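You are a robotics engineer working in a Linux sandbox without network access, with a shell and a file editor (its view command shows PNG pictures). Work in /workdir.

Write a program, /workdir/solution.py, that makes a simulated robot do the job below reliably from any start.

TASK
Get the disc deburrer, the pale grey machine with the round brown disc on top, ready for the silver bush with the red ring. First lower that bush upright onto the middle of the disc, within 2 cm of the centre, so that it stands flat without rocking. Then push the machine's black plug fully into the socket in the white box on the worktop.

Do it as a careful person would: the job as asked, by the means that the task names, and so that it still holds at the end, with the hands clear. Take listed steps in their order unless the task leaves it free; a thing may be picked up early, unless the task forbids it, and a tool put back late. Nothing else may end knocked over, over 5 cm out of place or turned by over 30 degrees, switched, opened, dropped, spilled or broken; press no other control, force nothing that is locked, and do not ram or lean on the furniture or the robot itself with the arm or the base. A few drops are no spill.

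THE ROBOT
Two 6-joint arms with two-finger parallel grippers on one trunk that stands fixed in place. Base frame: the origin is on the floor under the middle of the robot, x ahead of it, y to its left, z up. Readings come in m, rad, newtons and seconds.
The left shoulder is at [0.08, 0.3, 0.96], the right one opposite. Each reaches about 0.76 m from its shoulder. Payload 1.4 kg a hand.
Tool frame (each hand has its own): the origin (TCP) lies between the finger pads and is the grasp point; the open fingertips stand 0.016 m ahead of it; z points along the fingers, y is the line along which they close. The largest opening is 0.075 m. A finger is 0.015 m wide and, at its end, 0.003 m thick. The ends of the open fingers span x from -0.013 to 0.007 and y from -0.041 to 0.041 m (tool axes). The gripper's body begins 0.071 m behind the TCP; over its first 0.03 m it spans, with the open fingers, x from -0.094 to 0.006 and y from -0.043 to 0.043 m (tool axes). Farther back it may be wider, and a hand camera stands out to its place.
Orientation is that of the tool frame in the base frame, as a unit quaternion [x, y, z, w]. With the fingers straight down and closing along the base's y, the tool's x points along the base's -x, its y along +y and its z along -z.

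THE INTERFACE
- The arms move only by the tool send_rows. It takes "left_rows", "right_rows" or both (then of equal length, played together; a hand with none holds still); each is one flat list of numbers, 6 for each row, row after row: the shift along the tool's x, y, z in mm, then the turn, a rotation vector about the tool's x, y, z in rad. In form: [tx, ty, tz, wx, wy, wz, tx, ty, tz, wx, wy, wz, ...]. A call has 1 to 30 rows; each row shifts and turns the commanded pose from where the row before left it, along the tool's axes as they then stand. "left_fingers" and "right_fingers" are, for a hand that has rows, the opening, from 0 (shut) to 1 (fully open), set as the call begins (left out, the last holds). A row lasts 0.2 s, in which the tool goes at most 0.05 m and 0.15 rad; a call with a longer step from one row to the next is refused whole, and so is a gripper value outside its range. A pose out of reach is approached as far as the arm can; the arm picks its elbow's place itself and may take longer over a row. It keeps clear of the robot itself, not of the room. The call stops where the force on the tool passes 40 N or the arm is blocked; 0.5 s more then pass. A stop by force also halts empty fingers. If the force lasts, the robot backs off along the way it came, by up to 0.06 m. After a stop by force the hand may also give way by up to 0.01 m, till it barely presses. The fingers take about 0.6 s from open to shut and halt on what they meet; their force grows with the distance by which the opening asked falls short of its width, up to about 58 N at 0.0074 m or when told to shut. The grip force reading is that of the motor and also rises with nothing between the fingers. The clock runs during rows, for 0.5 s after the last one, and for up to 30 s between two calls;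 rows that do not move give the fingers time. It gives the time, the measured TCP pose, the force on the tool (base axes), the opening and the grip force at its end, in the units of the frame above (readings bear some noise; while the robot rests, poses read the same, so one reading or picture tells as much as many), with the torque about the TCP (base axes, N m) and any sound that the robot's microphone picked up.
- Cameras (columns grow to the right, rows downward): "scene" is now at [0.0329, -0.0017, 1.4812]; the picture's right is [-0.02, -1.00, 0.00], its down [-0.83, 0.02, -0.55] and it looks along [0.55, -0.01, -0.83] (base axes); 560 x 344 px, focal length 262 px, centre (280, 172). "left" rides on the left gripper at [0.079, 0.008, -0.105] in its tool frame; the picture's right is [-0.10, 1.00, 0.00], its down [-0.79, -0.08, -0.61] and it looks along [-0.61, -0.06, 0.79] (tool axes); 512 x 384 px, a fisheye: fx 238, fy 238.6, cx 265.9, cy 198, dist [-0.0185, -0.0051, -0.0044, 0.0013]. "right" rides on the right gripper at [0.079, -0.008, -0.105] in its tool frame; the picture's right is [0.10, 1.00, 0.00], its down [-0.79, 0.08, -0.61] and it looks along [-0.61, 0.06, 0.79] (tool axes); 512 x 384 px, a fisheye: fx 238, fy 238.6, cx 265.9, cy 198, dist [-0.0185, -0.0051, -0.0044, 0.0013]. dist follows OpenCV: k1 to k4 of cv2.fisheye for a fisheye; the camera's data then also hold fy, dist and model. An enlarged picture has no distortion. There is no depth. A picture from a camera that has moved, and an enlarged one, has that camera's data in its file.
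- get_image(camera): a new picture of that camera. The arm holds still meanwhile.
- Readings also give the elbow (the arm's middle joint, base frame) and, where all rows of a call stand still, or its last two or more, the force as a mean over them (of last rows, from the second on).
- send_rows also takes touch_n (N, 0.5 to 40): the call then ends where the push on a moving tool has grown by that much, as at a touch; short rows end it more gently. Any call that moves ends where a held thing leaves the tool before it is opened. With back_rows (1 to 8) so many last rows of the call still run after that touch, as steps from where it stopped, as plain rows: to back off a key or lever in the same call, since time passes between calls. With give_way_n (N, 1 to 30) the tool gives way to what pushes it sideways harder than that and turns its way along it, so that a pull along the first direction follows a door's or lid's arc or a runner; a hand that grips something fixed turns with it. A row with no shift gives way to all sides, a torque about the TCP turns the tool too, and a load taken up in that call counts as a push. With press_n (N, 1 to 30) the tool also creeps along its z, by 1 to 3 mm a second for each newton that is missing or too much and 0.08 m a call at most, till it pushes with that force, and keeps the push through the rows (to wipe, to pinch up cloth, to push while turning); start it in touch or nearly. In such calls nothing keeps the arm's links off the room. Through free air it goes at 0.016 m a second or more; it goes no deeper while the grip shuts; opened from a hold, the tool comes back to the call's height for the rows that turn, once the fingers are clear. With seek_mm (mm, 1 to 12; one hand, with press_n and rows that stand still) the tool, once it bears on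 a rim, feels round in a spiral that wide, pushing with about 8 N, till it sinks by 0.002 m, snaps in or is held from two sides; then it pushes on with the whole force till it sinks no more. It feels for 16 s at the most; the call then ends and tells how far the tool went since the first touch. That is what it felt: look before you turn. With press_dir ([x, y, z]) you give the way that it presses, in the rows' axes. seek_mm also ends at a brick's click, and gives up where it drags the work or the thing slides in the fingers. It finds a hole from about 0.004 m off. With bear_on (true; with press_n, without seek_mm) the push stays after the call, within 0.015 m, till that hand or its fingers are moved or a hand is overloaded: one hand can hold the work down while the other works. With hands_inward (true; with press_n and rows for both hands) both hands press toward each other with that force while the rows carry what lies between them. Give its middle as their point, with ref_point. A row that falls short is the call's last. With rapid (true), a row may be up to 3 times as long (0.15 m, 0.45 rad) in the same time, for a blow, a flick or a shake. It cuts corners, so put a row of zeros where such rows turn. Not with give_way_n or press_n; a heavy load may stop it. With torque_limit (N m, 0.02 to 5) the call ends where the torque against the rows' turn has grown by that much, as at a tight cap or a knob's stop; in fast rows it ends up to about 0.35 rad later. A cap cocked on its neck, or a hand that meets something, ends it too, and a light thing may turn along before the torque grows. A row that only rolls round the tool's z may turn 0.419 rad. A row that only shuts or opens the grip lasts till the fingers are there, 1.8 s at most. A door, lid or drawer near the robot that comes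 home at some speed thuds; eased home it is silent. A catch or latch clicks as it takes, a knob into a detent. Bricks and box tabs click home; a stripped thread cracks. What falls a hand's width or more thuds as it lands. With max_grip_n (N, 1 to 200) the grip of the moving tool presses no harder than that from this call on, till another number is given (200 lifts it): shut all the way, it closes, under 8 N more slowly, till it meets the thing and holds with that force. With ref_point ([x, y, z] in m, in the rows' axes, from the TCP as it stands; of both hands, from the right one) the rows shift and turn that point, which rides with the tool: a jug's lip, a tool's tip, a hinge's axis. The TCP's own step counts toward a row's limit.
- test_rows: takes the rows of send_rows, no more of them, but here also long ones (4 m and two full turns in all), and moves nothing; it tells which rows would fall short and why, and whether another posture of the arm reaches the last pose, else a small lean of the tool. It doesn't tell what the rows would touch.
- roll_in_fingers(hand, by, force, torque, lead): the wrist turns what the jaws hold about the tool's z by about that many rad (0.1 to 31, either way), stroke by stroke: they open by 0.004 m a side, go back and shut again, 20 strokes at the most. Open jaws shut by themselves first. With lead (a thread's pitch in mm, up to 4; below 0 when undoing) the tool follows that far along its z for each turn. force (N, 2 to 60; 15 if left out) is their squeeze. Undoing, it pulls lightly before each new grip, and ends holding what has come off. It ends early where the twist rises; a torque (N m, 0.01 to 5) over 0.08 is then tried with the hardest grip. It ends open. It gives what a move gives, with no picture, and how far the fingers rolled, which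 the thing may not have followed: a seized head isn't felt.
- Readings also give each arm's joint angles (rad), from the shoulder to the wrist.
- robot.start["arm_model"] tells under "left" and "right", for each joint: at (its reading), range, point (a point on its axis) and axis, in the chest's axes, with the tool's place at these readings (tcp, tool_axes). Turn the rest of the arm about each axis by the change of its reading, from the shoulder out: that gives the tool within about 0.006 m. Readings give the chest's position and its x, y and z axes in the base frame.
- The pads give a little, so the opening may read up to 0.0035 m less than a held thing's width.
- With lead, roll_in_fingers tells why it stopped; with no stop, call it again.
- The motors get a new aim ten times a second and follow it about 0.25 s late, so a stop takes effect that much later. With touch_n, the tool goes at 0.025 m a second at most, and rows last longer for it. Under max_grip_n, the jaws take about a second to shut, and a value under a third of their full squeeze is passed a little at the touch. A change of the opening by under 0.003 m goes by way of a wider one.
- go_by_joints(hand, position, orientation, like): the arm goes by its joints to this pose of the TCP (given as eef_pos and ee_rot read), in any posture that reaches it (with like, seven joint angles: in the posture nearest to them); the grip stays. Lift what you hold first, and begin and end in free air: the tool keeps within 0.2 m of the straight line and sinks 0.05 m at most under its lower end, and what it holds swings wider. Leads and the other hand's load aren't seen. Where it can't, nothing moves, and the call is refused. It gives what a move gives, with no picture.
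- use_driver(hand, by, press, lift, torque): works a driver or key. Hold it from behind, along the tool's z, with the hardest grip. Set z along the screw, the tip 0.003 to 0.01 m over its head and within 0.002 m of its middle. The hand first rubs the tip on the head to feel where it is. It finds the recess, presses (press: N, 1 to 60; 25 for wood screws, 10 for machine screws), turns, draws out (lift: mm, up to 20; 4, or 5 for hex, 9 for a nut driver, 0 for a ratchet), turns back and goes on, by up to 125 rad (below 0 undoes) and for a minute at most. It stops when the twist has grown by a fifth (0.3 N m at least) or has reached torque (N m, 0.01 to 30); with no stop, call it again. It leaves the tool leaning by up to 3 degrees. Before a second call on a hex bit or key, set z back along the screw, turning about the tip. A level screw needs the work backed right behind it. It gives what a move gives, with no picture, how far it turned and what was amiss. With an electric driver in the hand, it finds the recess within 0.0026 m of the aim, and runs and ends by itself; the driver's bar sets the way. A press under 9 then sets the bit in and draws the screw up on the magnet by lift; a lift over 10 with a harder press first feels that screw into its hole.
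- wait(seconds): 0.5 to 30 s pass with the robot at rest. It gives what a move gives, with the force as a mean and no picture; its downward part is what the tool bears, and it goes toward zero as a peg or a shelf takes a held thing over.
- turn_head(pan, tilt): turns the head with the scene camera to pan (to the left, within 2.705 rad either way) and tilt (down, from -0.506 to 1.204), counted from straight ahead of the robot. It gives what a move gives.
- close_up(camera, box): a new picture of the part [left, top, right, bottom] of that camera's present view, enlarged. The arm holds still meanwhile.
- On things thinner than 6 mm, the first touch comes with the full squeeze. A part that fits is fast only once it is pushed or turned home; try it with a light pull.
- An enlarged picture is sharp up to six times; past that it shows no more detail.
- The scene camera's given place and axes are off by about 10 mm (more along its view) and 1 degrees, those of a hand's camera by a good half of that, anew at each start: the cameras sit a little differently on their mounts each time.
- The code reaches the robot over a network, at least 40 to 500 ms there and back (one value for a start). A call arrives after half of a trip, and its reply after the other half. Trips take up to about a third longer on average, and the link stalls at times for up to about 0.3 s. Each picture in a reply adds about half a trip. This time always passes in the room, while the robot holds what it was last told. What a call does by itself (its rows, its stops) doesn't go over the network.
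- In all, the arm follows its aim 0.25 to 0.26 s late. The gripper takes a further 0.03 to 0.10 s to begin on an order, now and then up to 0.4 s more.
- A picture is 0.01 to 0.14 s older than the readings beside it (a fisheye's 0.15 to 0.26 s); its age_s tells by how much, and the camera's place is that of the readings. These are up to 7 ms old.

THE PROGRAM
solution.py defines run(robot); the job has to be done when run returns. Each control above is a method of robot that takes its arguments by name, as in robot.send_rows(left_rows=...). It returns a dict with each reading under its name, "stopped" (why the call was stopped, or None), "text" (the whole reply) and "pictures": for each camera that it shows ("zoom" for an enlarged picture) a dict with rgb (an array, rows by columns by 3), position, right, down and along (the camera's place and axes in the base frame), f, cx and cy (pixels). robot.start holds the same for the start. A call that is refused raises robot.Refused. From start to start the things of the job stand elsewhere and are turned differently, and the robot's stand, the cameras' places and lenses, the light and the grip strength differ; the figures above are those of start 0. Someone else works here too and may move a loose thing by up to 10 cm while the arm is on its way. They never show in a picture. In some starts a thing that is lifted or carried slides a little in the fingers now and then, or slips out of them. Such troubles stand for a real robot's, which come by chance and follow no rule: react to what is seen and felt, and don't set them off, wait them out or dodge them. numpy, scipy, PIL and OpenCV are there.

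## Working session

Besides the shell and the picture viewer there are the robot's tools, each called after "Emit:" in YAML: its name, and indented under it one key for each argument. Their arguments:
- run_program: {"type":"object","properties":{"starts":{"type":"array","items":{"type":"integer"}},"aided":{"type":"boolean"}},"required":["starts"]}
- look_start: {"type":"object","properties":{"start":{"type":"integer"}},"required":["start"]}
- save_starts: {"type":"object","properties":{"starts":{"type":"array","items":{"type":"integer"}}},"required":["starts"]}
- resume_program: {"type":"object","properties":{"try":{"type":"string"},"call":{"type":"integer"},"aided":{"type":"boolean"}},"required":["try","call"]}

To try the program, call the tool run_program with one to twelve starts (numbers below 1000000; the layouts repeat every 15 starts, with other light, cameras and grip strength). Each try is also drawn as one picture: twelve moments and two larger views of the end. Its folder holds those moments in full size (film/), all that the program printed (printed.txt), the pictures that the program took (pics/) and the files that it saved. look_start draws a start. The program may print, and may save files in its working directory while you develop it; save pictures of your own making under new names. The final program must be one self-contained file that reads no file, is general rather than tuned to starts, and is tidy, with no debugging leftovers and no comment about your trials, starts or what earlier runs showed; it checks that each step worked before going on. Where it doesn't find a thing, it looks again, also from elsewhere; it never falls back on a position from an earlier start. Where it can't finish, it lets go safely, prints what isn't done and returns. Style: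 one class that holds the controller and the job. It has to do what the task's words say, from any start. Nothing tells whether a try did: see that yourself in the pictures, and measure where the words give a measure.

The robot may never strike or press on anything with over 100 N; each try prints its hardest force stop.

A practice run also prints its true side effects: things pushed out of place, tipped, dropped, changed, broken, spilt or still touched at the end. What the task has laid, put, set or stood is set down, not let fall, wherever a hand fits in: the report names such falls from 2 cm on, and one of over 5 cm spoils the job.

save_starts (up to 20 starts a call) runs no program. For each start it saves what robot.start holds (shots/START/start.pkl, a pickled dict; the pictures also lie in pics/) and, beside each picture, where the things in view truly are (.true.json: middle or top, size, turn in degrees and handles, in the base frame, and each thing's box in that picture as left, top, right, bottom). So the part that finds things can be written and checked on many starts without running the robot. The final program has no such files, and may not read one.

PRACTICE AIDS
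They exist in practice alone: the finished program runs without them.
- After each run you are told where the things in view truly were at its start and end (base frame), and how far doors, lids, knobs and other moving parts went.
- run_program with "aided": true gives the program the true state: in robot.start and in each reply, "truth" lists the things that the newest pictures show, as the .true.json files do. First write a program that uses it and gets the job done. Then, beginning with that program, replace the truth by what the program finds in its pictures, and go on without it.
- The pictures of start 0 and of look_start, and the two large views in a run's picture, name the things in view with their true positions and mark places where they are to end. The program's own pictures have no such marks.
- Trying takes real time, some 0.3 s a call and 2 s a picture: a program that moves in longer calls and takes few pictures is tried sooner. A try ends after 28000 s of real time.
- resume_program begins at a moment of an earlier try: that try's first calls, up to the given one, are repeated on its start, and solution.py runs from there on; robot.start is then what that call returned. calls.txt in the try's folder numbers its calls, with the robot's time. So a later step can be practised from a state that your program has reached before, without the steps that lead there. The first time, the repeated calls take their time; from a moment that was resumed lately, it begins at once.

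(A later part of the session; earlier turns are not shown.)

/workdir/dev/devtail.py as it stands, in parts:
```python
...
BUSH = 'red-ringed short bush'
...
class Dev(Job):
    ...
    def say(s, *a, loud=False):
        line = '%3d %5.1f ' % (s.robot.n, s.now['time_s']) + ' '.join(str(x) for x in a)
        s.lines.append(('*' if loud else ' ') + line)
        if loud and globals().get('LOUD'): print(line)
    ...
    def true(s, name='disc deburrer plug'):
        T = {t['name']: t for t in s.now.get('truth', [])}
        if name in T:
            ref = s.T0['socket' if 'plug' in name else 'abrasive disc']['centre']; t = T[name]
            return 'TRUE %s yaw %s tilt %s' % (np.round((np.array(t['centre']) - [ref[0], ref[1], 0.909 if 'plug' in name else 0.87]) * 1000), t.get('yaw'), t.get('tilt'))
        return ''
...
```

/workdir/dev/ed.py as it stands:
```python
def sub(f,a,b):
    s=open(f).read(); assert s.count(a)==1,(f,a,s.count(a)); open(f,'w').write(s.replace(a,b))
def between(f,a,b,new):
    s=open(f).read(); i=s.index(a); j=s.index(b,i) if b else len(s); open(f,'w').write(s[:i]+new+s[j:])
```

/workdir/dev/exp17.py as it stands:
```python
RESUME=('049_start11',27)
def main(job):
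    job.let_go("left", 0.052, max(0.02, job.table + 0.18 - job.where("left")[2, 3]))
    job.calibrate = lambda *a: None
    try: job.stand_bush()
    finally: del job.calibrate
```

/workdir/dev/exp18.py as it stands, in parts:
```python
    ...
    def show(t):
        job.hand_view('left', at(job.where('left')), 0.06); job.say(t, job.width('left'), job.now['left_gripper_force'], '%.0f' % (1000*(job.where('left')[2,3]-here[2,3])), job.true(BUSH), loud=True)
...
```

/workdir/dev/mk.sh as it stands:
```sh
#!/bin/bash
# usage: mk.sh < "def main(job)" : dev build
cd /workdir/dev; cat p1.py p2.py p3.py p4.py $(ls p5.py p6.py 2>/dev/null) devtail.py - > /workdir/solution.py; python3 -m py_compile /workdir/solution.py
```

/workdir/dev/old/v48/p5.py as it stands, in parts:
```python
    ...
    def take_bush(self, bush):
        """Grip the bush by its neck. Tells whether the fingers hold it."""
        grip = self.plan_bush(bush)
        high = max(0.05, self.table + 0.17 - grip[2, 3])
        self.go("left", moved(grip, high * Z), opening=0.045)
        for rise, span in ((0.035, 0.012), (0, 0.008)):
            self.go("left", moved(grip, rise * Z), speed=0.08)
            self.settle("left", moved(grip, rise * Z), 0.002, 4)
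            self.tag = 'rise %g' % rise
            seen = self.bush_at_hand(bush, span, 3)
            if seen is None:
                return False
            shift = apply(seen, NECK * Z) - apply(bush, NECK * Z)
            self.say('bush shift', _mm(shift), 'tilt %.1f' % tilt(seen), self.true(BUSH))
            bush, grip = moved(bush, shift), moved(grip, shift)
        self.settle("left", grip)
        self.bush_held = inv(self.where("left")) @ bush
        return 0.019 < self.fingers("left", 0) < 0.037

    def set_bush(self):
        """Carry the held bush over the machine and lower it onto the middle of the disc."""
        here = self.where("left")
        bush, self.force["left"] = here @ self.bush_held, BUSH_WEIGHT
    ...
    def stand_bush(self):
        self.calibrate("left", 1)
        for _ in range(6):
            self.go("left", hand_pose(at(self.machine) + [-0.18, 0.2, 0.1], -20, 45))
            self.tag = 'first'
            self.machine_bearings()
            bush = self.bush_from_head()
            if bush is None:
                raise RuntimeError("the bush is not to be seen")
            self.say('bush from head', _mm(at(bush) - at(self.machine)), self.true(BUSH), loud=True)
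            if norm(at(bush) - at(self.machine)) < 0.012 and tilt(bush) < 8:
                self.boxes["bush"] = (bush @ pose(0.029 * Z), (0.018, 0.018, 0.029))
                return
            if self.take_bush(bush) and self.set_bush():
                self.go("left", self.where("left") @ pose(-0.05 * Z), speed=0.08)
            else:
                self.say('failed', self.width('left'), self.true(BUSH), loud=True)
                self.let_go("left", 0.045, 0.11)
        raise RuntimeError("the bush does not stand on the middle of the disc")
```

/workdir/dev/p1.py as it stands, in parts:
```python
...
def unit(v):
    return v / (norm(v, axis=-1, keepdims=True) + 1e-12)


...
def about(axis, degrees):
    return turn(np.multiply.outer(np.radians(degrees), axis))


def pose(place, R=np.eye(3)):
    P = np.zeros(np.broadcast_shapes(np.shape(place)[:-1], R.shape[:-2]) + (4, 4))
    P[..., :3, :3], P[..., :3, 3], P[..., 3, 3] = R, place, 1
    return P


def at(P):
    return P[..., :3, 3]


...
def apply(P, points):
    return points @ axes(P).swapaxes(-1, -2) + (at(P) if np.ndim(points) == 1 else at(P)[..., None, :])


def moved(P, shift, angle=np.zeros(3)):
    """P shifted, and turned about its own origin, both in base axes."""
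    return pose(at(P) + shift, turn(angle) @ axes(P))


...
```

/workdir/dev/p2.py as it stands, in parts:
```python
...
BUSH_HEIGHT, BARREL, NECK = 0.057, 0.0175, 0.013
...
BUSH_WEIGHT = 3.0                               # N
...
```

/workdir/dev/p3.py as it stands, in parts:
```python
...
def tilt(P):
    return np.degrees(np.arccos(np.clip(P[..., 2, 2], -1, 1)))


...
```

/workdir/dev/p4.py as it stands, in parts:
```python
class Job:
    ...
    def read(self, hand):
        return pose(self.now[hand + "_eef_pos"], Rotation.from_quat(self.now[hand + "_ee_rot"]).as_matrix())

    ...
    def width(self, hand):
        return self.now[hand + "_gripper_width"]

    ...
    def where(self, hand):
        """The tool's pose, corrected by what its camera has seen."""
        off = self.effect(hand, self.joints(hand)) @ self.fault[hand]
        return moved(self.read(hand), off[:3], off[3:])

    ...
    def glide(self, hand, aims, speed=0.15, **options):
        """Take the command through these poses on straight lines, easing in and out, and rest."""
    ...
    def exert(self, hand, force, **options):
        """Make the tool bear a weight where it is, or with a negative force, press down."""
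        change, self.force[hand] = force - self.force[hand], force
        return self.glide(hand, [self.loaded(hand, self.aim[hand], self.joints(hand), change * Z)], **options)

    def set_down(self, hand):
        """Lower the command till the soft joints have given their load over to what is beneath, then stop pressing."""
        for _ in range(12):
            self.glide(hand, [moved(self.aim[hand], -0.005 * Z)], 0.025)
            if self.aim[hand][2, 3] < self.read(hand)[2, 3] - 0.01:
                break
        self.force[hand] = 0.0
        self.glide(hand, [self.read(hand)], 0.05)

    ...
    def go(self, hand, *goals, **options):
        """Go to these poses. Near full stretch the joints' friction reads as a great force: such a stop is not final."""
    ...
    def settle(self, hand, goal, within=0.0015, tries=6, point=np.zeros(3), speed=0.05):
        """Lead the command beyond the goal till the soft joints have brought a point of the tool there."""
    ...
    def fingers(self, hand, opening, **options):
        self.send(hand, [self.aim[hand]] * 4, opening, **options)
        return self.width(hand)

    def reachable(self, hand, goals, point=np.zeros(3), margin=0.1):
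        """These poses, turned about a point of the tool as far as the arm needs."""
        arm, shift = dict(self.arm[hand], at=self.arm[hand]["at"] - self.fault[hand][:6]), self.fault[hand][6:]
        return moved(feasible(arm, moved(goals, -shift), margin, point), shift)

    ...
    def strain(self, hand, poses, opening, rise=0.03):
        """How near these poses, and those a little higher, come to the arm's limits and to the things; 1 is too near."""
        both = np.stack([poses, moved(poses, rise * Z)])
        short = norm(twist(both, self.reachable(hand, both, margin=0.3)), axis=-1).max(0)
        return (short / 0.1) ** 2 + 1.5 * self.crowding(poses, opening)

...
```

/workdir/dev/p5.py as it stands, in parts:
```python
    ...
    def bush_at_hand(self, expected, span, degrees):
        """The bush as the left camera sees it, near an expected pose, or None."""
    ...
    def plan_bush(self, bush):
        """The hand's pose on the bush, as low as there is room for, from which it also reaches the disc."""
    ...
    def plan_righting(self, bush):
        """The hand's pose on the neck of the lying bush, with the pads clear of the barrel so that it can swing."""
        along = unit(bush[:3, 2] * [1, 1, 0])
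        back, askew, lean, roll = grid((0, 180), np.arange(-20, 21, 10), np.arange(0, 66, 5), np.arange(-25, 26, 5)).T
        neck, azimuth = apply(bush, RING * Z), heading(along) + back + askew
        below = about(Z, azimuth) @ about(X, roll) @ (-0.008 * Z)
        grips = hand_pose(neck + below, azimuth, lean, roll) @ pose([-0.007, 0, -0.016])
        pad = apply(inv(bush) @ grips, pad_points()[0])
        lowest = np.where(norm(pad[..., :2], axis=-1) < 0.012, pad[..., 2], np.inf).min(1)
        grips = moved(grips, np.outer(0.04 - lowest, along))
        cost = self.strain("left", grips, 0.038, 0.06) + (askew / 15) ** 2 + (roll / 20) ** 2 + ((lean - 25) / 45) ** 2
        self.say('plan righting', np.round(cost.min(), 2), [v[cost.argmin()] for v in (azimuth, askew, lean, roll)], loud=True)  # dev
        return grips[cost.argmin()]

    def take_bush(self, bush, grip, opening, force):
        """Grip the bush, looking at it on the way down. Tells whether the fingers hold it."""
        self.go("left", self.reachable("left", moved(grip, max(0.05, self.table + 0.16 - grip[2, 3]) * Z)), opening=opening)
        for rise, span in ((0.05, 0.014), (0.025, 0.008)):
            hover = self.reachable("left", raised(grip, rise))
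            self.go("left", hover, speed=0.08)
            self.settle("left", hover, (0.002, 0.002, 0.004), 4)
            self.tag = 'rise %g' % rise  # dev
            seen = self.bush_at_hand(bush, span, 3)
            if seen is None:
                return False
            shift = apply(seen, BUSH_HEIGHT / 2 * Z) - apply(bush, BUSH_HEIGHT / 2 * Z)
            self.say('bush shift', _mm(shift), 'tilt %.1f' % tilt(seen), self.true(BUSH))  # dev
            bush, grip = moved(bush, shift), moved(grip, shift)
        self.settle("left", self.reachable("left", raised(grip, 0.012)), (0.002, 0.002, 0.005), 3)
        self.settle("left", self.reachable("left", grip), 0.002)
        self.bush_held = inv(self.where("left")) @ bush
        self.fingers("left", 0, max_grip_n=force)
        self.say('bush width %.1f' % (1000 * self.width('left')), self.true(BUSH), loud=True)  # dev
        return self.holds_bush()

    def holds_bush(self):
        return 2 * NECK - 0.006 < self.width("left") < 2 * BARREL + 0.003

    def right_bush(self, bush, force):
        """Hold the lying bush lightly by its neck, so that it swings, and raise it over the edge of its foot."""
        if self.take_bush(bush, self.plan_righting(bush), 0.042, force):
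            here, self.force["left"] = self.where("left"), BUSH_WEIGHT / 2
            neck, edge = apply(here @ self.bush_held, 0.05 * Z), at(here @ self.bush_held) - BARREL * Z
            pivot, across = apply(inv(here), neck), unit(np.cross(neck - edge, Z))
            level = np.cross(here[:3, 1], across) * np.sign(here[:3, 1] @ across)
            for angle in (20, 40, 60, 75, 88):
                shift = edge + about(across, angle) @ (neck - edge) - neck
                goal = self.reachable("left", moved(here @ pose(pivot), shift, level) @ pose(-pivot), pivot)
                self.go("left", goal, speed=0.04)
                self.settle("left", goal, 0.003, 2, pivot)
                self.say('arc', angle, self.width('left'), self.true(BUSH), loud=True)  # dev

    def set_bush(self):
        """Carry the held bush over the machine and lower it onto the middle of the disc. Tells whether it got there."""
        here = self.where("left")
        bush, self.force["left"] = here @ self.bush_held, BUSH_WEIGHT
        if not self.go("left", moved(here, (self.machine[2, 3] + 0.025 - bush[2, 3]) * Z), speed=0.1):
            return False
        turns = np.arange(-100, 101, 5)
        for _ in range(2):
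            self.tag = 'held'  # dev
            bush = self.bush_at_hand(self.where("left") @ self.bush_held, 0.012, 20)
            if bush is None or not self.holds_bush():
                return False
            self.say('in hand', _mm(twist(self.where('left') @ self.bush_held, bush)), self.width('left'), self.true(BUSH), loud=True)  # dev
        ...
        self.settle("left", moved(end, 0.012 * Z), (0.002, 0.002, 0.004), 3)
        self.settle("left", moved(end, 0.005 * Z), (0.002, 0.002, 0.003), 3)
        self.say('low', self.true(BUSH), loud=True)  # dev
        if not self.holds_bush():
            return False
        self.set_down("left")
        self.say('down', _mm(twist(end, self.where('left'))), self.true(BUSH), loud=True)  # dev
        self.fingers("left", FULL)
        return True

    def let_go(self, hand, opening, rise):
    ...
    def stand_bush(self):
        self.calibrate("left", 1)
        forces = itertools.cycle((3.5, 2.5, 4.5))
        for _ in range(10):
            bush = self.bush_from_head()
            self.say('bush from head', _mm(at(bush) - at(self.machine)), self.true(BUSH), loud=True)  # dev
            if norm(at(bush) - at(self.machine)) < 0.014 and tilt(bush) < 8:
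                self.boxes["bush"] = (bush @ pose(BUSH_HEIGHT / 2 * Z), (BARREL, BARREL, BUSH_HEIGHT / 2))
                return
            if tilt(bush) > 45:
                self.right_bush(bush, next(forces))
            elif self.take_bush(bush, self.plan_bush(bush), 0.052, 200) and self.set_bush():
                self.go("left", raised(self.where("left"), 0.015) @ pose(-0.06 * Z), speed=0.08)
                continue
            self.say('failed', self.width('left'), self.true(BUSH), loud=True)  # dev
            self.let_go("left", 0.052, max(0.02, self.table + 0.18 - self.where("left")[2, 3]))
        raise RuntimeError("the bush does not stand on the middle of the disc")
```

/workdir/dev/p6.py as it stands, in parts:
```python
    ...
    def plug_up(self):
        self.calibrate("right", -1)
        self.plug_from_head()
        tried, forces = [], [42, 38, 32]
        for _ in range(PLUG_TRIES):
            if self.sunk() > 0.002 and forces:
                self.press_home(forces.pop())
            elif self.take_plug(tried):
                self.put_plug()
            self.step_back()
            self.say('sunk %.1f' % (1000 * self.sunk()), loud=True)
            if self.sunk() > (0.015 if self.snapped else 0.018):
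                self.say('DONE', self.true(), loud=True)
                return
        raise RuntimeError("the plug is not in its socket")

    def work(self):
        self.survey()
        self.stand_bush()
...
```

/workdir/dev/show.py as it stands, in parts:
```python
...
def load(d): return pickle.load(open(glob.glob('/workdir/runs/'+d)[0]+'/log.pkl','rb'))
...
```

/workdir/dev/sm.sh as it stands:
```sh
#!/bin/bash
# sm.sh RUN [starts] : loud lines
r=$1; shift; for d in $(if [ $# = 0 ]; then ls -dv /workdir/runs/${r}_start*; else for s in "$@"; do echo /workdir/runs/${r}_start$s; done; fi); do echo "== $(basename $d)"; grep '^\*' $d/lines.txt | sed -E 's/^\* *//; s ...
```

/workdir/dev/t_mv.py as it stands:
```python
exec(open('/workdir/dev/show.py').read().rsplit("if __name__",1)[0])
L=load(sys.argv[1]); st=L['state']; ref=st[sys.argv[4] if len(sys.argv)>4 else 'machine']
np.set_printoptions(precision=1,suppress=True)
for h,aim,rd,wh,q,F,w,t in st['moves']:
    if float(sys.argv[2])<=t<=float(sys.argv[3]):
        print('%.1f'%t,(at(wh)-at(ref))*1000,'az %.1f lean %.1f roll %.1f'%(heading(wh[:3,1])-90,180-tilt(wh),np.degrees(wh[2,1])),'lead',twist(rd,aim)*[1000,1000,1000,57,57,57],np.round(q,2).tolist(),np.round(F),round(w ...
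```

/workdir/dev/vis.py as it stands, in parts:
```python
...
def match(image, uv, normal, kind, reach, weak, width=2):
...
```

```bash
cd /workdir/dev; python3 - <<'E'
from ed import *
sub('p5.py','''    def take_bush(self, bush, grip, opening, force):
        """Grip the bush, looking at it on the way down. Tells whether the fingers hold it."""''','''    def reach_bush(self, bush, grip, opening):
        """Bring the open fingers round the bush, looking at it on the way down. Tells whether it was still there."""''')
sub('p5.py','''        self.fingers("left", 0, max_grip_n=force)
        self.say('bush width %.1f' % (1000 * self.width('left')), self.true(BUSH), loud=True)  # dev
        return self.holds_bush()
''','''        return True
''')
between('p5.py','    def right_bush','    def set_bush','''    def swing_bush(self, grip, angle):
        """From this grip on the lying bush, take its neck so many degrees over the edge of its foot, and level the fingers."""
        bush, shares = grip @ self.bush_held, np.linspace(0, angle / 90, 4)
        neck, edge = apply(bush, 0.05 * Z), at(bush) - BARREL * Z
        pivot, across = apply(inv(grip), neck), unit(np.cross(neck - edge, Z))
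        level = np.cross(grip[:3, 1], across) * np.sign(grip[:3, 1] @ across)
        swing = pose(edge, about(across, angle)) @ pose(-edge)
        goals = moved(grip @ pose(pivot), apply(swing, neck) - neck, np.outer(shares, level)) @ pose(-pivot)
        cost = self.strain("left", goals, 2 * NECK) + (norm(level) * (1 - shares) / 0.4) ** 2
        goal, self.force["left"] = self.reachable("left", goals[cost.argmin()], pivot), 1.0 * (angle > 0)
        self.go("left", goal, speed=0.04)
        self.settle("left", goal, 0.003, 3, pivot)
        self.say('arc', angle, self.width('left'), self.true(BUSH), loud=True)  # dev
        return swing @ bush

    def right_bush(self, bush):
        """Stand the lying bush up, with a squeeze that lifts its neck and yet lets it swing."""
        if not self.reach_bush(bush, self.plan_righting(bush), 0.04):
            return
        grip, opening = self.where("left"), 2 * NECK - 0.0009
        for _ in range(4):
            self.fingers("left", opening)
            self.tag = 'swung'  # dev
            seen = self.bush_at_hand(self.swing_bush(grip, 25), 0.012, 25)
            if seen is None or tilt(seen) < 81:
                for angle in (45, 62, 76, 88):
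                    self.swing_bush(grip, angle)
                return
            opening += 0.00025 * np.sign(seen[2, 3] - self.table - BARREL - 0.008)
            self.swing_bush(grip, 0)
            self.fingers("left", 0.032)

''')
sub('p5.py','''        here = self.where("left")
        bush, self.force["left"] = here @ self.bush_held, BUSH_WEIGHT
        if not self.go("left", moved(here,''','''        self.fingers("left", 0)
        self.say('bush width %.1f' % (1000 * self.width('left')), self.true(BUSH), loud=True)  # dev
        here = self.where("left")
        bush, self.force["left"] = here @ self.bush_held, BUSH_WEIGHT
        if not self.holds_bush() or not self.go("left", moved(here,''')
sub('p5.py','"""Carry the held bush over the machine and lower','"""Grip the bush, carry it over the machine and lower')
sub('p5.py','''        forces = itertools.cycle((3.5, 2.5, 4.5))
''','')
sub('p5.py','self.right_bush(bush, next(forces))','self.right_bush(bush)')
sub('p5.py','self.take_bush(bush, self.plan_bush(bush), 0.052, 200)','self.reach_bush(bush, self.plan_bush(bush), 0.052)')
E
python3 t_mv.py 053_start11 385 410 | cut -c1-150
```

```text
388.3 [-1.6 -3.1 54.7] az -11.0 lean 54.3 roll -1.5 lead [ 3.9 -0.3 18.3 -1.  -2.6 -0. ] [0.57, 0.83, 0.75, 0.66, 1.89, 0.24] [-4.  2. -5.] 34
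389.9 [-4.5  0.7 41.1] az -11.5 lean 52.7 roll -0.1 lead [ 3.5  0.1 21.3 -1.2 -2.4  0.1] [0.57, 0.82, 0.79, 0.65, 1.89, 0.23] [-10.   6.  -6.] 34
391.5 [-4.9  1.1 35.9] az -11.4 lean 52.4 roll -0.0 lead [ 3.3  0.1 20.9 -1.5 -2.4  0.1] [0.57, 0.82, 0.82, 0.64, 1.89, 0.23] [ 6. -6.  0.] 34
393.0 [-5.2  1.5 31.9] az -11.5 lean 52.5 roll 0.0 lead [ 3.7 -0.4 20.  -1.6 -2.3  0.2] [0.57, 0.81, 0.85, 0.61, 1.89, 0.23] [ 0. -0. -2.] 34
394.5 [-4.5  0.3 29.9] az -11.5 lean 53.0 roll -0.2 lead [ 3.1  0.7 17.  -1.3 -1.9  0.2] [0.57, 0.8, 0.88, 0.58, 1.89, 0.23] [ 7. -5.  2.] 34
396.0 [-2.8 -0.4 29.8] az -11.5 lean 53.8 roll -0.6 lead [ 1.4  1.3 12.1 -0.8 -1.2  0.2] [0.57, 0.79, 0.9, 0.56, 1.89, 0.23] [ 7. -5.  2.] 34
397.5 [-2.8 -0.3 29.6] az -11.5 lean 54.2 roll -0.8 lead [ 1.5  1.2  7.3 -0.5 -0.9  0.2] [0.57, 0.78, 0.92, 0.53, 1.89, 0.23] [ 6. -4.  2.] 34
399.0 [-2.  -0.8 29.7] az -11.6 lean 55.0 roll -1.1 lead [ 0.7  1.6  2.3 -0.1 -0.1  0.3] [0.57, 0.77, 0.95, 0.5, 1.89, 0.23] [ 6. -4.  2.] 34
400.5 [ 0.  -1.9 29.5] az -11.5 lean 55.7 roll -1.3 lead [-1.3  2.7 -2.5  0.3  0.6  0.2] [0.57, 0.77, 0.97, 0.48, 1.89, 0.23] [ 5. -4.  3.] 34
402.1 [ 2.7 -3.7 29.3] az -11.5 lean 56.7 roll -1.8 lead [-4.   4.3 -7.3  0.9  1.5  0.2] [0.57, 0.77, 0.98, 0.44, 1.89, 0.23] [ 7. -5.  5.] 34
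403.6 [ 3.  -3.7 29.2] az -11.6 lean 57.2 roll -2.0 lead [ -4.2   4.3 -12.2   1.2   2.    0.2] [0.57, 0.76, 1.0, 0.42, 1.89, 0.23] [ 6. -4.  5.] 34
405.3 [ 2.5 -4.8 29.8] az -11.6 lean 57.2 roll -2.0 lead [ 0.4  1.1 -0.6  0.  -0.   0. ] [0.57, 0.76, 1.0, 0.42, 1.89, 0.23] [ 0. -1.  1.] 34
407.2 [ 2.5 -4.8 29.8] az -11.6 lean 57.2 roll -2.0 lead [ 0.4  1.1 -0.6  0.  -0.   0. ] [0.57, 0.76, 1.0, 0.42, 1.89, 0.23] [ 1. -0.  1.] 75
409.8 [-42.8   4.   72.2] az -12.1 lean 57.1 roll -2.0 lead [-3.8  2.1  5.1 -0.  -0.2  0.5] [0.61, 0.56, 1.15, 0.48, 1.91, 0.25] [ 5. -3.  2.] 75
```

```bash
cd /workdir/dev; python3 - <<'E'
from ed import *
sub('p4.py','''            self.glide(hand, [moved(self.aim[hand], -0.005 * Z)], 0.025)
            if self.aim[hand][2, 3] < self.read(hand)[2, 3] - 0.01:
                break
''','''            self.exert(hand, self.force[hand] - 0.8, speed=0.03)
            if self.aim[hand][2, 3] < self.read(hand)[2, 3] - 0.005:
                break
''')
sub('p4.py','"""Lower the command till the soft joints have given their load over to what is beneath, then stop pressing."""','"""Let the soft joints give their load over to what is just beneath, then stop pressing."""')
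E
bash mk.sh < exp17.py
```

```text
(no output)
```

Emit:
resume_program:
  try: "049_start11"
  call: 27
  aided: true

```text
start 11: the program ran to its end; ended at 293 s after 119 calls; force stops 0; side effects: none; picture: runs/057_start11/film.png
truly, at the start (base frame, m): red-ringed short bush middle [0.511, 0.219, 0.899], turned 3.0 degrees; abrasive disc middle [0.597, 0.0, 0.961], turned to 0.0 degrees (shut 0.0, open 360.0); disc deburrer plug middle [0.666, -0.121, 0.891], turned -148.0 degrees; socket middle [0.557, -0.147, 0.898], turned 90.0 degrees; reject bin middle [0.64, 0.26, 0.915], turned 90.0 degrees; suction head middle [0.595, -0.53, 0.89], turned 90.0 degrees; disc deburrer cord middle [0.642, -0.119, 0.892]; vent button middle [0.595, -0.53, 0.922], slid to -0.0 (shut 0.0, open 0.003); machined bush middle [0.8, -0.142, 0.902], turned 90.0 degrees; finished part carrier middle [0.8, -0.11, 0.876], turned 90.0 degrees
truly, at the end (base frame, m): red-ringed short bush middle [0.595, 0.001, 0.995], turned 6.0 degrees; abrasive disc middle [0.597, 0.0, 0.961], turned to 0.0 degrees (shut 0.0, open 360.0); disc deburrer plug middle [0.666, -0.121, 0.891], turned -148.0 degrees; socket middle [0.557, -0.147, 0.898], turned 90.0 degrees; suction head middle [0.595, -0.53, 0.89], turned 90.0 degrees; disc deburrer cord middle [0.642, -0.119, 0.892]; reject bin middle [0.652, 0.262, 0.915], turned 90.0 degrees; vent button middle [0.595, -0.53, 0.922], slid to -0.0 (shut 0.0, open 0.003); machined bush middle [0.8, -0.142, 0.902], turned 90.0 degrees; finished part carrier middle [0.8, -0.11, 0.876], turned 90.0 degrees
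truly, parts that move: abrasive disc turns from 0 (shut) to 360 (open) degrees: 0 at the start, 0 to 0 on the way, 0 at the end; vent button slides from 0 (shut) to 3 (open) mm: -0 at the start, -0 to -0 on the way, -0 at the end
```

```bash
cd /workdir/dev; W=140 bash sm.sh 057 | sed 's/np.[a-z]*64//g'
```

```text
== 057_start11
33 bush from head [-73.1 243.8 -79.8] T [-80 265 18] yaw -3 tilt 90
33 plan righting 1.08 [(88.05950136921969), (0), (25), (-15)]
46 left False the held thing left the tool; the commanded pose is now []
48 arc 25 0.0255 T [-79 252 34] yaw 2 tilt 84
52 arc 0 0.0255 T [-79 262 17] yaw -1 tilt 91
56 arc 25 0.0255 T [-77 252 26] yaw 10 tilt 71
60 arc 45 0.0255 T [-77 238 18] yaw 5 tilt 90
61 arc 62 0.0255 T [-77 238 18] yaw 5 tilt 90
65 arc 76 0.0255 T [-77 238 18] yaw 5 tilt 90
69 arc 88 0.0255 T [-77 238 18] yaw 5 tilt 90
69 failed 0.0255 T [-77 238 18] yaw 5 tilt 90
75 bush from head [-67.7 215.9 -79.6] T [-77 238 18] yaw 5 tilt 90
75 plan righting 1.04 [(273.71864519451935), (0), (20), (10)]
87 left False the held thing left the tool; the commanded pose is now []
88 arc 25 0.0255 T [-75 230 27] yaw 16 tilt 67
91 arc 45 0.0255 T [-73 219 32] yaw 22 tilt 51
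93 arc 62 0.0255 T [-71 209 33] yaw 28 tilt 35
96 arc 76 0.0255 T [-70 197 34] yaw 28 tilt 32
100 arc 88 0.0255 T [-67 186 33] yaw 30 tilt 29
100 failed 0.0255 T [-67 186 33] yaw 30 tilt 29
106 bush from head [-52.5 163.5 -97.2] T [-58 158 29] yaw 21 tilt 0
106 plan bush 0.33 [(0.025), (10), (50)]
119 bush width 33.9 T [-58 160 29] yaw 21 tilt 0
122 in hand [-3 0.2 -0 -1 5.5 0 ] 0.0339 T [-48 157 149] yaw 21 tilt 2
128 in hand [1.4 -0.4 0.1 -0.4 -1.7 0 ] 0.0339 T [-12 -14 142] yaw 6 tilt 5
135 low T [1 -2 125] yaw 6 tilt 3
140 down [-2.9 1.9 0.4 0.5 0.7 0 ] T [-3 1 125] yaw 6 tilt 2
146 bush from head [-0.6 0.3 -0.1] T [-2 1 125] yaw 6 tilt 0
```

```bash
cd /workdir/dev; python3 - <<'E'
from ed import *
import re
sub('p5.py','''        level = np.cross(grip[:3, 1], across) * np.sign(grip[:3, 1] @ across)
''','''        helping = np.cross(grip[:3, 1], across) * np.sign(grip[:3, 1] @ across) + 0.3 * across
''')
sub('p5.py','np.outer(shares, level))','np.outer(shares, helping))')
sub('p5.py','(norm(level) * (1 - shares) / 0.4)','(norm(helping) * (1 - shares) / 0.4)')
sub('p5.py','((lean - 25) / 45) ** 2','((lean - 20 - back / 6) / 45) ** 2')
sub('p5.py','over the edge of its foot, and level the fingers."""','over the edge of its foot.\n        As far as there is room, the hand turns along and levels its fingers."""')
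s=open('p6.py').read().split('\n')
s=[l+'  # dev' if re.match(r'\s*self\.(say|tag|snap|tell)\b',l) and not l.endswith('# dev') else l for l in s]
open('p6.py','w').write('\n'.join(s))
sub('p6.py','range(PLUG_TRIES)','range(6)')
E
cat > exp5.py <<'E'
def main(job):
    job.work()
E
bash mk.sh < exp5.py
```

```text
(no output)
```

Emit:
run_program:
  starts: [11,14,5]
  aided: true

```text
start 11: the program ran to its end; ended at 367 s after 143 calls; force stops 0; side effects: deburrer plug was not pressed home; picture: runs/058_start11/film.png
truly, at the start (base frame, m): red-ringed short bush middle [0.511, 0.219, 0.899], turned 3.0 degrees; abrasive disc middle [0.597, 0.0, 0.961], turned to 0.0 degrees (shut 0.0, open 360.0); disc deburrer plug middle [0.666, -0.121, 0.891], turned -148.0 degrees; socket middle [0.557, -0.147, 0.898], turned 90.0 degrees; reject bin middle [0.64, 0.26, 0.915], turned 90.0 degrees; suction head middle [0.595, -0.53, 0.89], turned 90.0 degrees; disc deburrer cord middle [0.642, -0.119, 0.892]; vent button middle [0.595, -0.53, 0.922], slid to -0.0 (shut 0.0, open 0.003); machined bush middle [0.8, -0.142, 0.902], turned 90.0 degrees; finished part carrier middle [0.8, -0.11, 0.876], turned 90.0 degrees
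truly, at the end (base frame, m): red-ringed short bush middle [0.593, 0.002, 0.995], turned 0.0 degrees; abrasive disc middle [0.597, 0.0, 0.961], turned to 2.7 degrees (shut 0.0, open 360.0); disc deburrer plug middle [0.649, -0.133, 0.889], turned -75.0 degrees; socket middle [0.557, -0.147, 0.898], turned 90.0 degrees; reject bin middle [0.64, 0.26, 0.915], turned 90.0 degrees; disc deburrer cord middle [0.646, -0.104, 0.902]; suction head middle [0.595, -0.53, 0.89], turned 90.0 degrees; machined bush middle [0.8, -0.142, 0.902], turned 90.0 degrees; finished part carrier middle [0.8, -0.11, 0.876], turned 90.0 degrees; square cover plate middle [0.876, -0.31, 0.871], turned 86.0 degrees; machined bush middle [0.868, -0.142, 0.902], turned 90.0 degrees; square cover plate middle [0.878, -0.415, 0.871], turned 91.0 degrees
truly, parts that move: abrasive disc turns from 0 (shut) to 360 (open) degrees: 0 at the start, 0 to 2.7 on the way, 2.7 at the end; vent button slides from 0 (shut) to 3 (open) mm: -0 at the start, -0 to -0 on the way, -0 at the end; parts scale tare button slides from 0 (shut) to 2 (open) mm: -0 at the start, -0 to -0 on the way, -0 at the end
the plug is not to be seen

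start 14: the program ran to its end; ended at 587 s after 208 calls; force stops 0; side effects: deburrer plug was not pressed home; picture: runs/058_start14/film.png
truly, at the start (base frame, m): red-ringed short bush middle [0.5, 0.163, 0.899], turned 71.0 degrees; abrasive disc middle [0.547, 0.0, 0.961], turned to 0.0 degrees (shut 0.0, open 360.0); disc deburrer plug middle [0.594, -0.179, 0.891], turned -77.0 degrees; socket middle [0.507, -0.147, 0.898], turned 90.0 degrees; disc deburrer cord middle [0.583, -0.143, 0.89]; suction head middle [0.545, -0.53, 0.89], turned 90.0 degrees; vent button middle [0.545, -0.53, 0.922], slid to -0.0 (shut 0.0, open 0.003); reject bin middle [0.59, 0.26, 0.915], turned 90.0 degrees; machined bush middle [0.75, -0.142, 0.902], turned 90.0 degrees; finished part carrier middle [0.75, -0.11, 0.876], turned 90.0 degrees; square cover plate middle [0.826, -0.31, 0.871], turned 86.0 degrees; square cover plate middle [0.828, -0.415, 0.871], turned 91.0 degrees; black nest plate middle [0.449, -0.737, 0.8], turned 90.0 degrees; machined bush middle [0.818, -0.142, 0.902], turned 90.0 degrees
truly, at the end (base frame, m): red-ringed short bush middle [0.549, -0.002, 0.995], turned 55.0 degrees; abrasive disc middle [0.547, 0.0, 0.961], turned to -0.1 degrees (shut 0.0, open 360.0); disc deburrer plug middle [0.591, -0.211, 0.867], turned -164.0 degrees; socket middle [0.507, -0.147, 0.898], turned 90.0 degrees; disc deburrer cord middle [0.588, -0.144, 0.889]; reject bin middle [0.59, 0.26, 0.915], turned 90.0 degrees; suction head middle [0.545, -0.53, 0.89], turned 90.0 degrees; machined bush middle [0.75, -0.142, 0.902], turned 90.0 degrees; finished part carrier middle [0.75, -0.11, 0.876], turned 90.0 degrees; square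 cover plate middle [0.826, -0.31, 0.871], turned 86.0 degrees; machined bush middle [0.818, -0.142, 0.902], turned 90.0 degrees; square cover plate middle [0.828, -0.415, 0.871], turned 91.0 degrees
truly, parts that move: abrasive disc turns from 0 (shut) to 360 (open) degrees: 0 at the start, -0.1 to 0 on the way, -0.1 at the end; vent button slides from 0 (shut) to 3 (open) mm: -0 at the start, -0 to -0 on the way, -0 at the end; parts scale tare button slides from 0 (shut) to 2 (open) mm: -0 at the start, -0 to -0 on the way, -0 at the end
the plug is not in its socket

start 5: the program ran to its end; ended at 650 s after 229 calls; force stops 0; side effects: none; picture: runs/058_start5/film.png
truly, at the start (base frame, m): red-ringed short bush middle [0.561, 0.119, 0.899], turned -80.0 degrees; abrasive disc middle [0.647, 0.0, 0.961], turned to 0.0 degrees (shut 0.0, open 360.0); disc deburrer plug middle [0.688, -0.166, 0.891], turned -129.0 degrees; socket middle [0.607, -0.147, 0.898], turned 90.0 degrees; reject bin middle [0.69, 0.26, 0.915], turned 90.0 degrees; disc deburrer cord middle [0.665, -0.113, 0.901]; suction head middle [0.645, -0.53, 0.89], turned 90.0 degrees; vent button middle [0.645, -0.53, 0.922], slid to -0.0 (shut 0.0, open 0.003)
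truly, at the end (base frame, m): red-ringed short bush middle [0.643, 0.0, 0.995], turned -75.0 degrees; abrasive disc middle [0.647, 0.0, 0.961], turned to -0.7 degrees (shut 0.0, open 360.0); disc deburrer plug middle [0.73, -0.131, 0.892], turned -73.0 degrees; socket middle [0.607, -0.147, 0.898], turned 90.0 degrees; disc deburrer cord middle [0.677, -0.126, 0.891]; suction head middle [0.645, -0.53, 0.89], turned 90.0 degrees; reject bin middle [0.69, 0.26, 0.915], turned 90.0 degrees; machined bush middle [0.86, -0.143, 0.902], turned 91.0 degrees; finished part carrier middle [0.861, -0.111, 0.876], turned 91.0 degrees; square cover plate middle [0.926, -0.31, 0.871], turned 86.0 degrees; machined bush middle [0.928, -0.142, 0.902], turned 91.0 degrees; square cover plate middle [0.928, -0.415, 0.871], turned 91.0 degrees
truly, parts that move: abrasive disc turns from 0 (shut) to 360 (open) degrees: 0 at the start, -0.7 to 0 on the way, -0.7 at the end; vent button slides from 0 (shut) to 3 (open) mm: -0 at the start, -0 to -0 on the way, -0 at the end; parts scale tare button slides from 0 (shut) to 2 (open) mm: -0 at the start, -0 to -0 on the way, -0 at the end; deburrer power button slides from 0 (shut) to 3 (open) mm: -0 at the start, -0 to -0 on the way, -0 at the end
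the plug is not in its socket
```

```bash
cd /workdir/dev; W=130 bash sm.sh 058 | sed 's/np.[a-z]*64//g'
```

```text
== 058_start5
13 bush from head [-86.6 118.7 -96.5] T [-86 119 29] yaw -80 tilt 0
13 plan bush 0.39 [(0.025), (-40), (60)]
27 bush width 34.1 T [-85 120 29] yaw -80 tilt 0
30 in hand [0 1.7 0.2 0.4 1.1 -0.1] 0.0341 T [-77 119 152] yaw -80 tilt 2
36 in hand [-0.6 -0.2 0.4 0.2 0.4 -0 ] 0.0341 T [-1 -6 146] yaw -75 tilt 1
43 low T [-2 -1 134] yaw -75 tilt 1
47 down [-3.5 1.9 -0.7 0.6 1.6 0.1] T [-4 0 125] yaw -75 tilt 1
53 bush from head [-2.3 0.2 -0.3] T [-4 0 125] yaw -75 tilt 0
64 plan e 140 swivel -58 lean 55 h -2 yaw 0 roll 25 az 83 open 69 cost 8.26 [0.7 0.4 7.6] 9837
70 plan e 142 swivel -58 lean 55 h -8 yaw 0 roll 25 az 84 open 69 cost 7.98 [0.7 0.4 1.6] 10299
82 width 0 for 52.2 T [105 -7 -18] yaw -104 tilt 1
83 open T [99 -12 -18] yaw -112 tilt 2
94 sunk -0.0
94 plan e 154 swivel -90 lean 25 h -5 yaw 0 roll 25 az 64 open 58 cost 19.79 [25.2 0 9.4] 7373
100 plan e 154 swivel -70 lean 50 h -3 yaw 0 roll 25 az 84 open 67 cost 20.41 [0.7 0.3 7.6] 6116
106 plan e 151 swivel -70 lean 45 h -4 yaw 0 roll 25 az 82 open 67 cost 20.19 [0.7 0.2 7.7] 7386
122 width 0 for 49.1 T [112 22 -19] yaw -74 tilt 60
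123 open T [111 29 -20] yaw -74 tilt 66
134 sunk -0.0
134 plan e 188 swivel -64 lean 10 h -8 yaw 0 roll 15 az 94 open 67 cost 31.28 [-0.2 -0.1 8 ] 3546
140 plan e 188 swivel -64 lean 10 h -8 yaw 0 roll 15 az 93 open 67 cost 33.47 [-0.2 -0.1 8 ] 3486
149 width 0 for 50.9 T [124 39 -19] yaw -60 tilt 66
150 open T [123 16 -18] yaw -74 tilt 53
161 sunk -0.0
161 plan e -138 swivel 90 lean 65 h -3 yaw -6 roll 5 az -37 open 57 cost 4.94 [-23.8 0 3.5] 7899
167 open T [123 16 -18] yaw -74 tilt 51
178 sunk -0.0
178 plan e -139 swivel 90 lean 65 h -3 yaw -6 roll 5 az -39 open 57 cost 5.29 [-23.8 0 3.5] 7884
184 plan e 182 swivel -64 lean 5 h -8 yaw 0 roll 20 az 93 open 68 cost 15.64 [0.1 0 8 ] 3941
190 plan e 180 swivel -64 lean 5 h -8 yaw 0 roll 20 az 92 open 68 cost 14.06 [0.1 0 8 ] 3990
201 width 0 for 50.9 T [133 6 -19] yaw -89 tilt 63
202 open T [124 4 -18] yaw -77 tilt 51
213 sunk -0.0
213 plan e -138 swivel 90 lean 70 h 1 yaw 0 roll 5 az -31 open 53 cost 5.49 [-23.9 0 6.1] 7884
219 open T [123 16 -17] yaw -73 tilt 48
229 sunk -0.0
229 GAVE UP the plug is not in its socket
== 058_start11
13 bush from head [-80 225.6 -96.5] T [-86 219 29] yaw 3 tilt 0
13 plan bush 0.31 [(0.025), (0), (55)]
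26 bush width 33.9 T [-86 219 29] yaw 3 tilt 0
29 in hand [-3.7 0.4 0.3 0.2 4.9 -0 ] 0.0339 T [-79 219 152] yaw 3 tilt 2
35 in hand [0.4 -0.5 0 -0.6 -3.8 0.1] 0.0339 T [-12 -14 159] yaw 0 tilt 6
41 low T [1 -2 125] yaw 0 tilt 1
46 down [-4.2 3.8 -0 1 1.5 -0.1] T [-4 2 125] yaw 0 tilt 1
52 bush from head [-3.2 1.7 -0.1] T [-4 2 125] yaw 0 tilt 0
63 plan e 122 swivel -53 lean 50 h -6 yaw 0 roll 10 az 68 open 68 cost 2.59 [0.6 0.5 4.6] 18109
70 plan e 122 swivel -53 lean 50 h -6 yaw 0 roll 5 az 68 open 67 cost 2.48 [0.6 0.5 4.6] 18116
84 width 53.6 for 52.8 T [111 29 -17] yaw -146 tilt 4
87 seating 1.45
105 stand T [121 37 9] yaw -147 tilt 15
106 open T [105 23 -5] yaw -141 tilt 8
116 sunk -0.0
116 plan e 102 swivel -64 lean 70 h -7 yaw 0 roll 25 az 49 open 68 cost 31.83 [0.8 0.4 -1.7] 18736
122 plan e 107 swivel -64 lean 70 h -7 yaw 0 roll 25 az 53 open 68 cost 56.89 [0.8 0.4 -1.7] 18062
133 width 0 for 50.9 T [87 9 -21] yaw 59 tilt 90
134 open T [82 11 -18] yaw 102 tilt 90
143 GAVE UP the plug is not to be seen
== 058_start14
13 bush from head [-44.1 167.9 -97.3] T [-47 163 29] yaw 71 tilt 0
13 plan bush 0.33 [(0.025), (30), (50)]
26 bush width 33.8 T [-48 165 29] yaw 72 tilt 0
29 in hand [-4.1 -1.9 -0.9 -2 5.3 -0 ] 0.0338 T [-44 164 149] yaw 72 tilt 1
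35 in hand [0.5 -0 0.1 0.1 -0.7 0.1] 0.0338 T [-5 -9 146] yaw 52 tilt 4
41 low T [1 -4 126] yaw 55 tilt 5
46 down [-1.2 0.4 5 -0.1 -0.1 -0 ] T [-1 -2 126] yaw 55 tilt 4
52 bush from head [3.3 -2.5 0.4] T [2 -2 125] yaw 55 tilt 0
63 plan e 193 swivel -58 lean 0 h -11 yaw 0 roll -5 az 136 open 66 cost 3.46 [0 0 5] 5487
69 plan e 192 swivel -58 lean 0 h -11 yaw 0 roll 0 az 135 open 64 cost 2.63 [0 0 5] 5489
82 width 9.7 for 52.2 T [115 -53 -19] yaw -135 tilt 13
83 open T [104 -61 -28] yaw -150 tilt 40
94 sunk -0.0
94 plan e 127 swivel 0 lean 10 h -6 yaw 0 roll 0 az 120 open 47 cost 0.81 [-0 1 9.9] 17293
100 open T [104 -61 -28] yaw -150 tilt 40
110 sunk -0.0
110 plan e 121 swivel 0 lean 15 h -6 yaw 0 roll 0 az 121 open 47 cost 0.75 [-0 1.6 9.8] 18879
115 plan e 69 swivel 0 lean 60 h -4 yaw -12 roll 15 az 54 open 60 cost 2.68 [-0 5.2 4 ] 24987
122 open T [104 -61 -28] yaw -150 tilt 40
132 sunk -0.0
132 plan e 123 swivel 0 lean 15 h -6 yaw 0 roll 0 az 120 open 47 cost 0.75 [-0 1.6 9.8] 18882
138 plan e 104 swivel -0 lean 35 h -4 yaw 0 roll 0 az 117 open 47 cost 0.41 [-0 3.4 8.9] 19673
144 plan e 108 swivel -0 lean 30 h -5 yaw 0 roll 0 az 120 open 47 cost 0.40 [-0 3 9.2] 18885
159 width 34.9 for 35.4 T [103 -61 -28] yaw -151 tilt 41
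162 seating 0.06
163 right False the held thing left the tool; the commanded pose is no []
166 open T [84 -64 -42] yaw -164 tilt 28
176 sunk -0.0
176 plan e 110 swivel 0 lean 15 h -9 yaw 0 roll 5 az 103 open 49 cost 0.70 [-0 1.6 6.8] 18880
182 open T [84 -64 -42] yaw -164 tilt 28
192 sunk -0.0
192 plan e 110 swivel 0 lean 15 h -9 yaw 0 roll 5 az 104 open 49 cost 0.71 [-0 1.6 6.8] 18882
198 open T [84 -64 -42] yaw -164 tilt 28
208 sunk -0.0
208 GAVE UP the plug is not in its socket
```

```bash
cd /workdir/dev; sed -n '/width 53.6/,/open/p' ../runs/058_start11/lines.txt | sed -E 's/ +/ /g' | cut -c1-150; python3 - <<'E'
exec(open('/workdir/dev/show.py').read().split("if __name__")[0])
for d in ('058_start11','058_start14','058_start5'):
    L=load(d); print(d,[(e['pic'],e['tag']) for e in L['log'] if e['fn'] in('snap','find_plug')][:12])
E
```

```text
* 84 176.4 width 53.6 for 52.8 TRUE [111. 29. -17.] yaw -146.0 tilt 4
 87 183.8 plug lifted 0.84 1.00 w29 [107.7 24.7 7.8] yaw -146 tilt 7 TRUE [106. 30. 6.] yaw -146.0 tilt 7
 87 183.8 held [-1.9 -0.5 -3.3 -5.7 -3.5 2.1] 0.0536
* 87 183.8 seating 1.45
 93 209.6 settle right False 1 [14.5 9.7 -5. 2.5 -4.3 -0.5] lead [-32.4 -20.9 17.9 -6.2 6.9 1.4]
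 95 211.6 bearings right True 0.44 1.00 [ 0.1 0.2 -5.9 1.1 0.3 -0.2]
 96 211.6 plug over 0.66 0.11 w6 [14.1 10. 20.7] yaw 89 tilt 10 TRUE [17. 7. 21.] yaw 90.0 tilt 9
 97 211.6 plug over 0.72 0.10 w3 [14. 10. 20.5] yaw 89 tilt 10 TRUE [17. 7. 21.] yaw 90.0 tilt 9
 105 243.0 settle right False 1 [10.4 5.9 15. 1.6 -3.5 0.4] lead [-17.4 -12.9 -40.8 -3.1 7.5 -0.6]
 105 243.0 settle right False 0 [10.1 5.8 23. 1.7 -4. 0.4] lead [-17.4 -12.9 -40.8 -3.1 7.5 -0.6]
*105 243.0 stand TRUE [121. 37. 9.] yaw -147.0 tilt 15
*106 244.9 open TRUE [105. 23. -5.] yaw -141.0 tilt 8
058_start11 [(13, 'head'), (14, 'head2'), (16, 'hover'), (18, 'low'), (19, 'at'), (20, 'lifted'), (22, 'over'), (23, 'over'), (25, 'left'), (27, 'head'), (27, 'head'), (28, 'head2')]
058_start14 [(13, 'head'), (14, 'head2'), (16, 'hover'), (18, 'low'), (19, 'at'), (21, 'left'), (23, 'head'), (23, 'head'), (24, 'head2'), (26, 'hover'), (28, 'left'), (30, 'head')]
058_start5 [(13, 'head'), (14, 'head2'), (16, 'hover'), (18, 'low'), (19, 'at'), (21, 'left'), (23, 'head'), (24, 'head2'), (26, 'hover'), (28, 'hover'), (30, 'low'), (31, 'at')]
```

```bash
cd /workdir/dev; python3 show.py 320 '058_start11@14,18,19,20,22,27' '058_start14@14,18,19' '058_start5@14,18,19'; python3 t_mv.py 058_start11 176 212 socket | cut -c1-160
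```

```text
176.4 [111.4  23.8  -4.8] az 67.8 lean 52.0 roll -6.5 lead [-1.8 -2.1 -0.9 -0.3  0.9  0. ] [0.16, 1.15, 0.54, 0.78, 0.87, -0.9] [-2.  1.  0.] 54
180.9 [106.5  24.4  19.1] az 67.0 lean 53.5 roll -7.7 lead [ 3.3 -2.3 27.9  1.  -2.7 -0.1] [0.16, 1.04, 0.66, 0.72, 0.86, -0.88] [10.  2. -2.] 54
189.3 [98.5 21.9 42.5] az 66.4 lean 50.4 roll -8.5 lead [ 4.1  0.9 24.3  1.  -2.9  0.4] [0.18, 1.03, 0.58, 0.84, 0.92, -0.89] [-8.  0. -7.] 54
195.8 [88.4 15.4 42.1] az 26.5 lean 43.3 roll -5.1 lead [ 6.6  6.3 25.2  1.5 -3.2 -0.1] [0.28, 0.86, 0.87, 0.64, 1.49, -0.25] [-2. -1. -5.] 53
199.4 [56.4 10.1 45.9] az -15.0 lean 44.4 roll -6.4 lead [ 3.5  3.4 21.2  0.4 -2.6 -0.3] [0.4, 0.85, 0.85, 0.8, 2.06, 0.4] [-4. -4. -7.] 53
205.3 [15.6 10.3 40.2] az -57.1 lean 45.5 roll 5.9 lead [-18.9 -12.5  26.1  -4.4   1.8   0.5] [0.48, 0.99, 0.56, 1.35, 2.33, 1.37] [ -0.  -4. -12.] 52
206.8 [15.5  9.4 38.4] az -57.3 lean 46.4 roll 5.4 lead [-18.  -11.3  13.   -3.9   3.3   0.7] [0.48, 1.0, 0.56, 1.36, 2.35, 1.37] [-6. -7. -8.] 52
209.6 [12.7  8.3 39.1] az -57.0 lean 47.8 roll 4.7 lead [-32.4 -20.9  17.9  -6.1   6.9   1.4] [0.48, 0.98, 0.6, 1.34, 2.37, 1.37] [14.  6. -5.] 52
```

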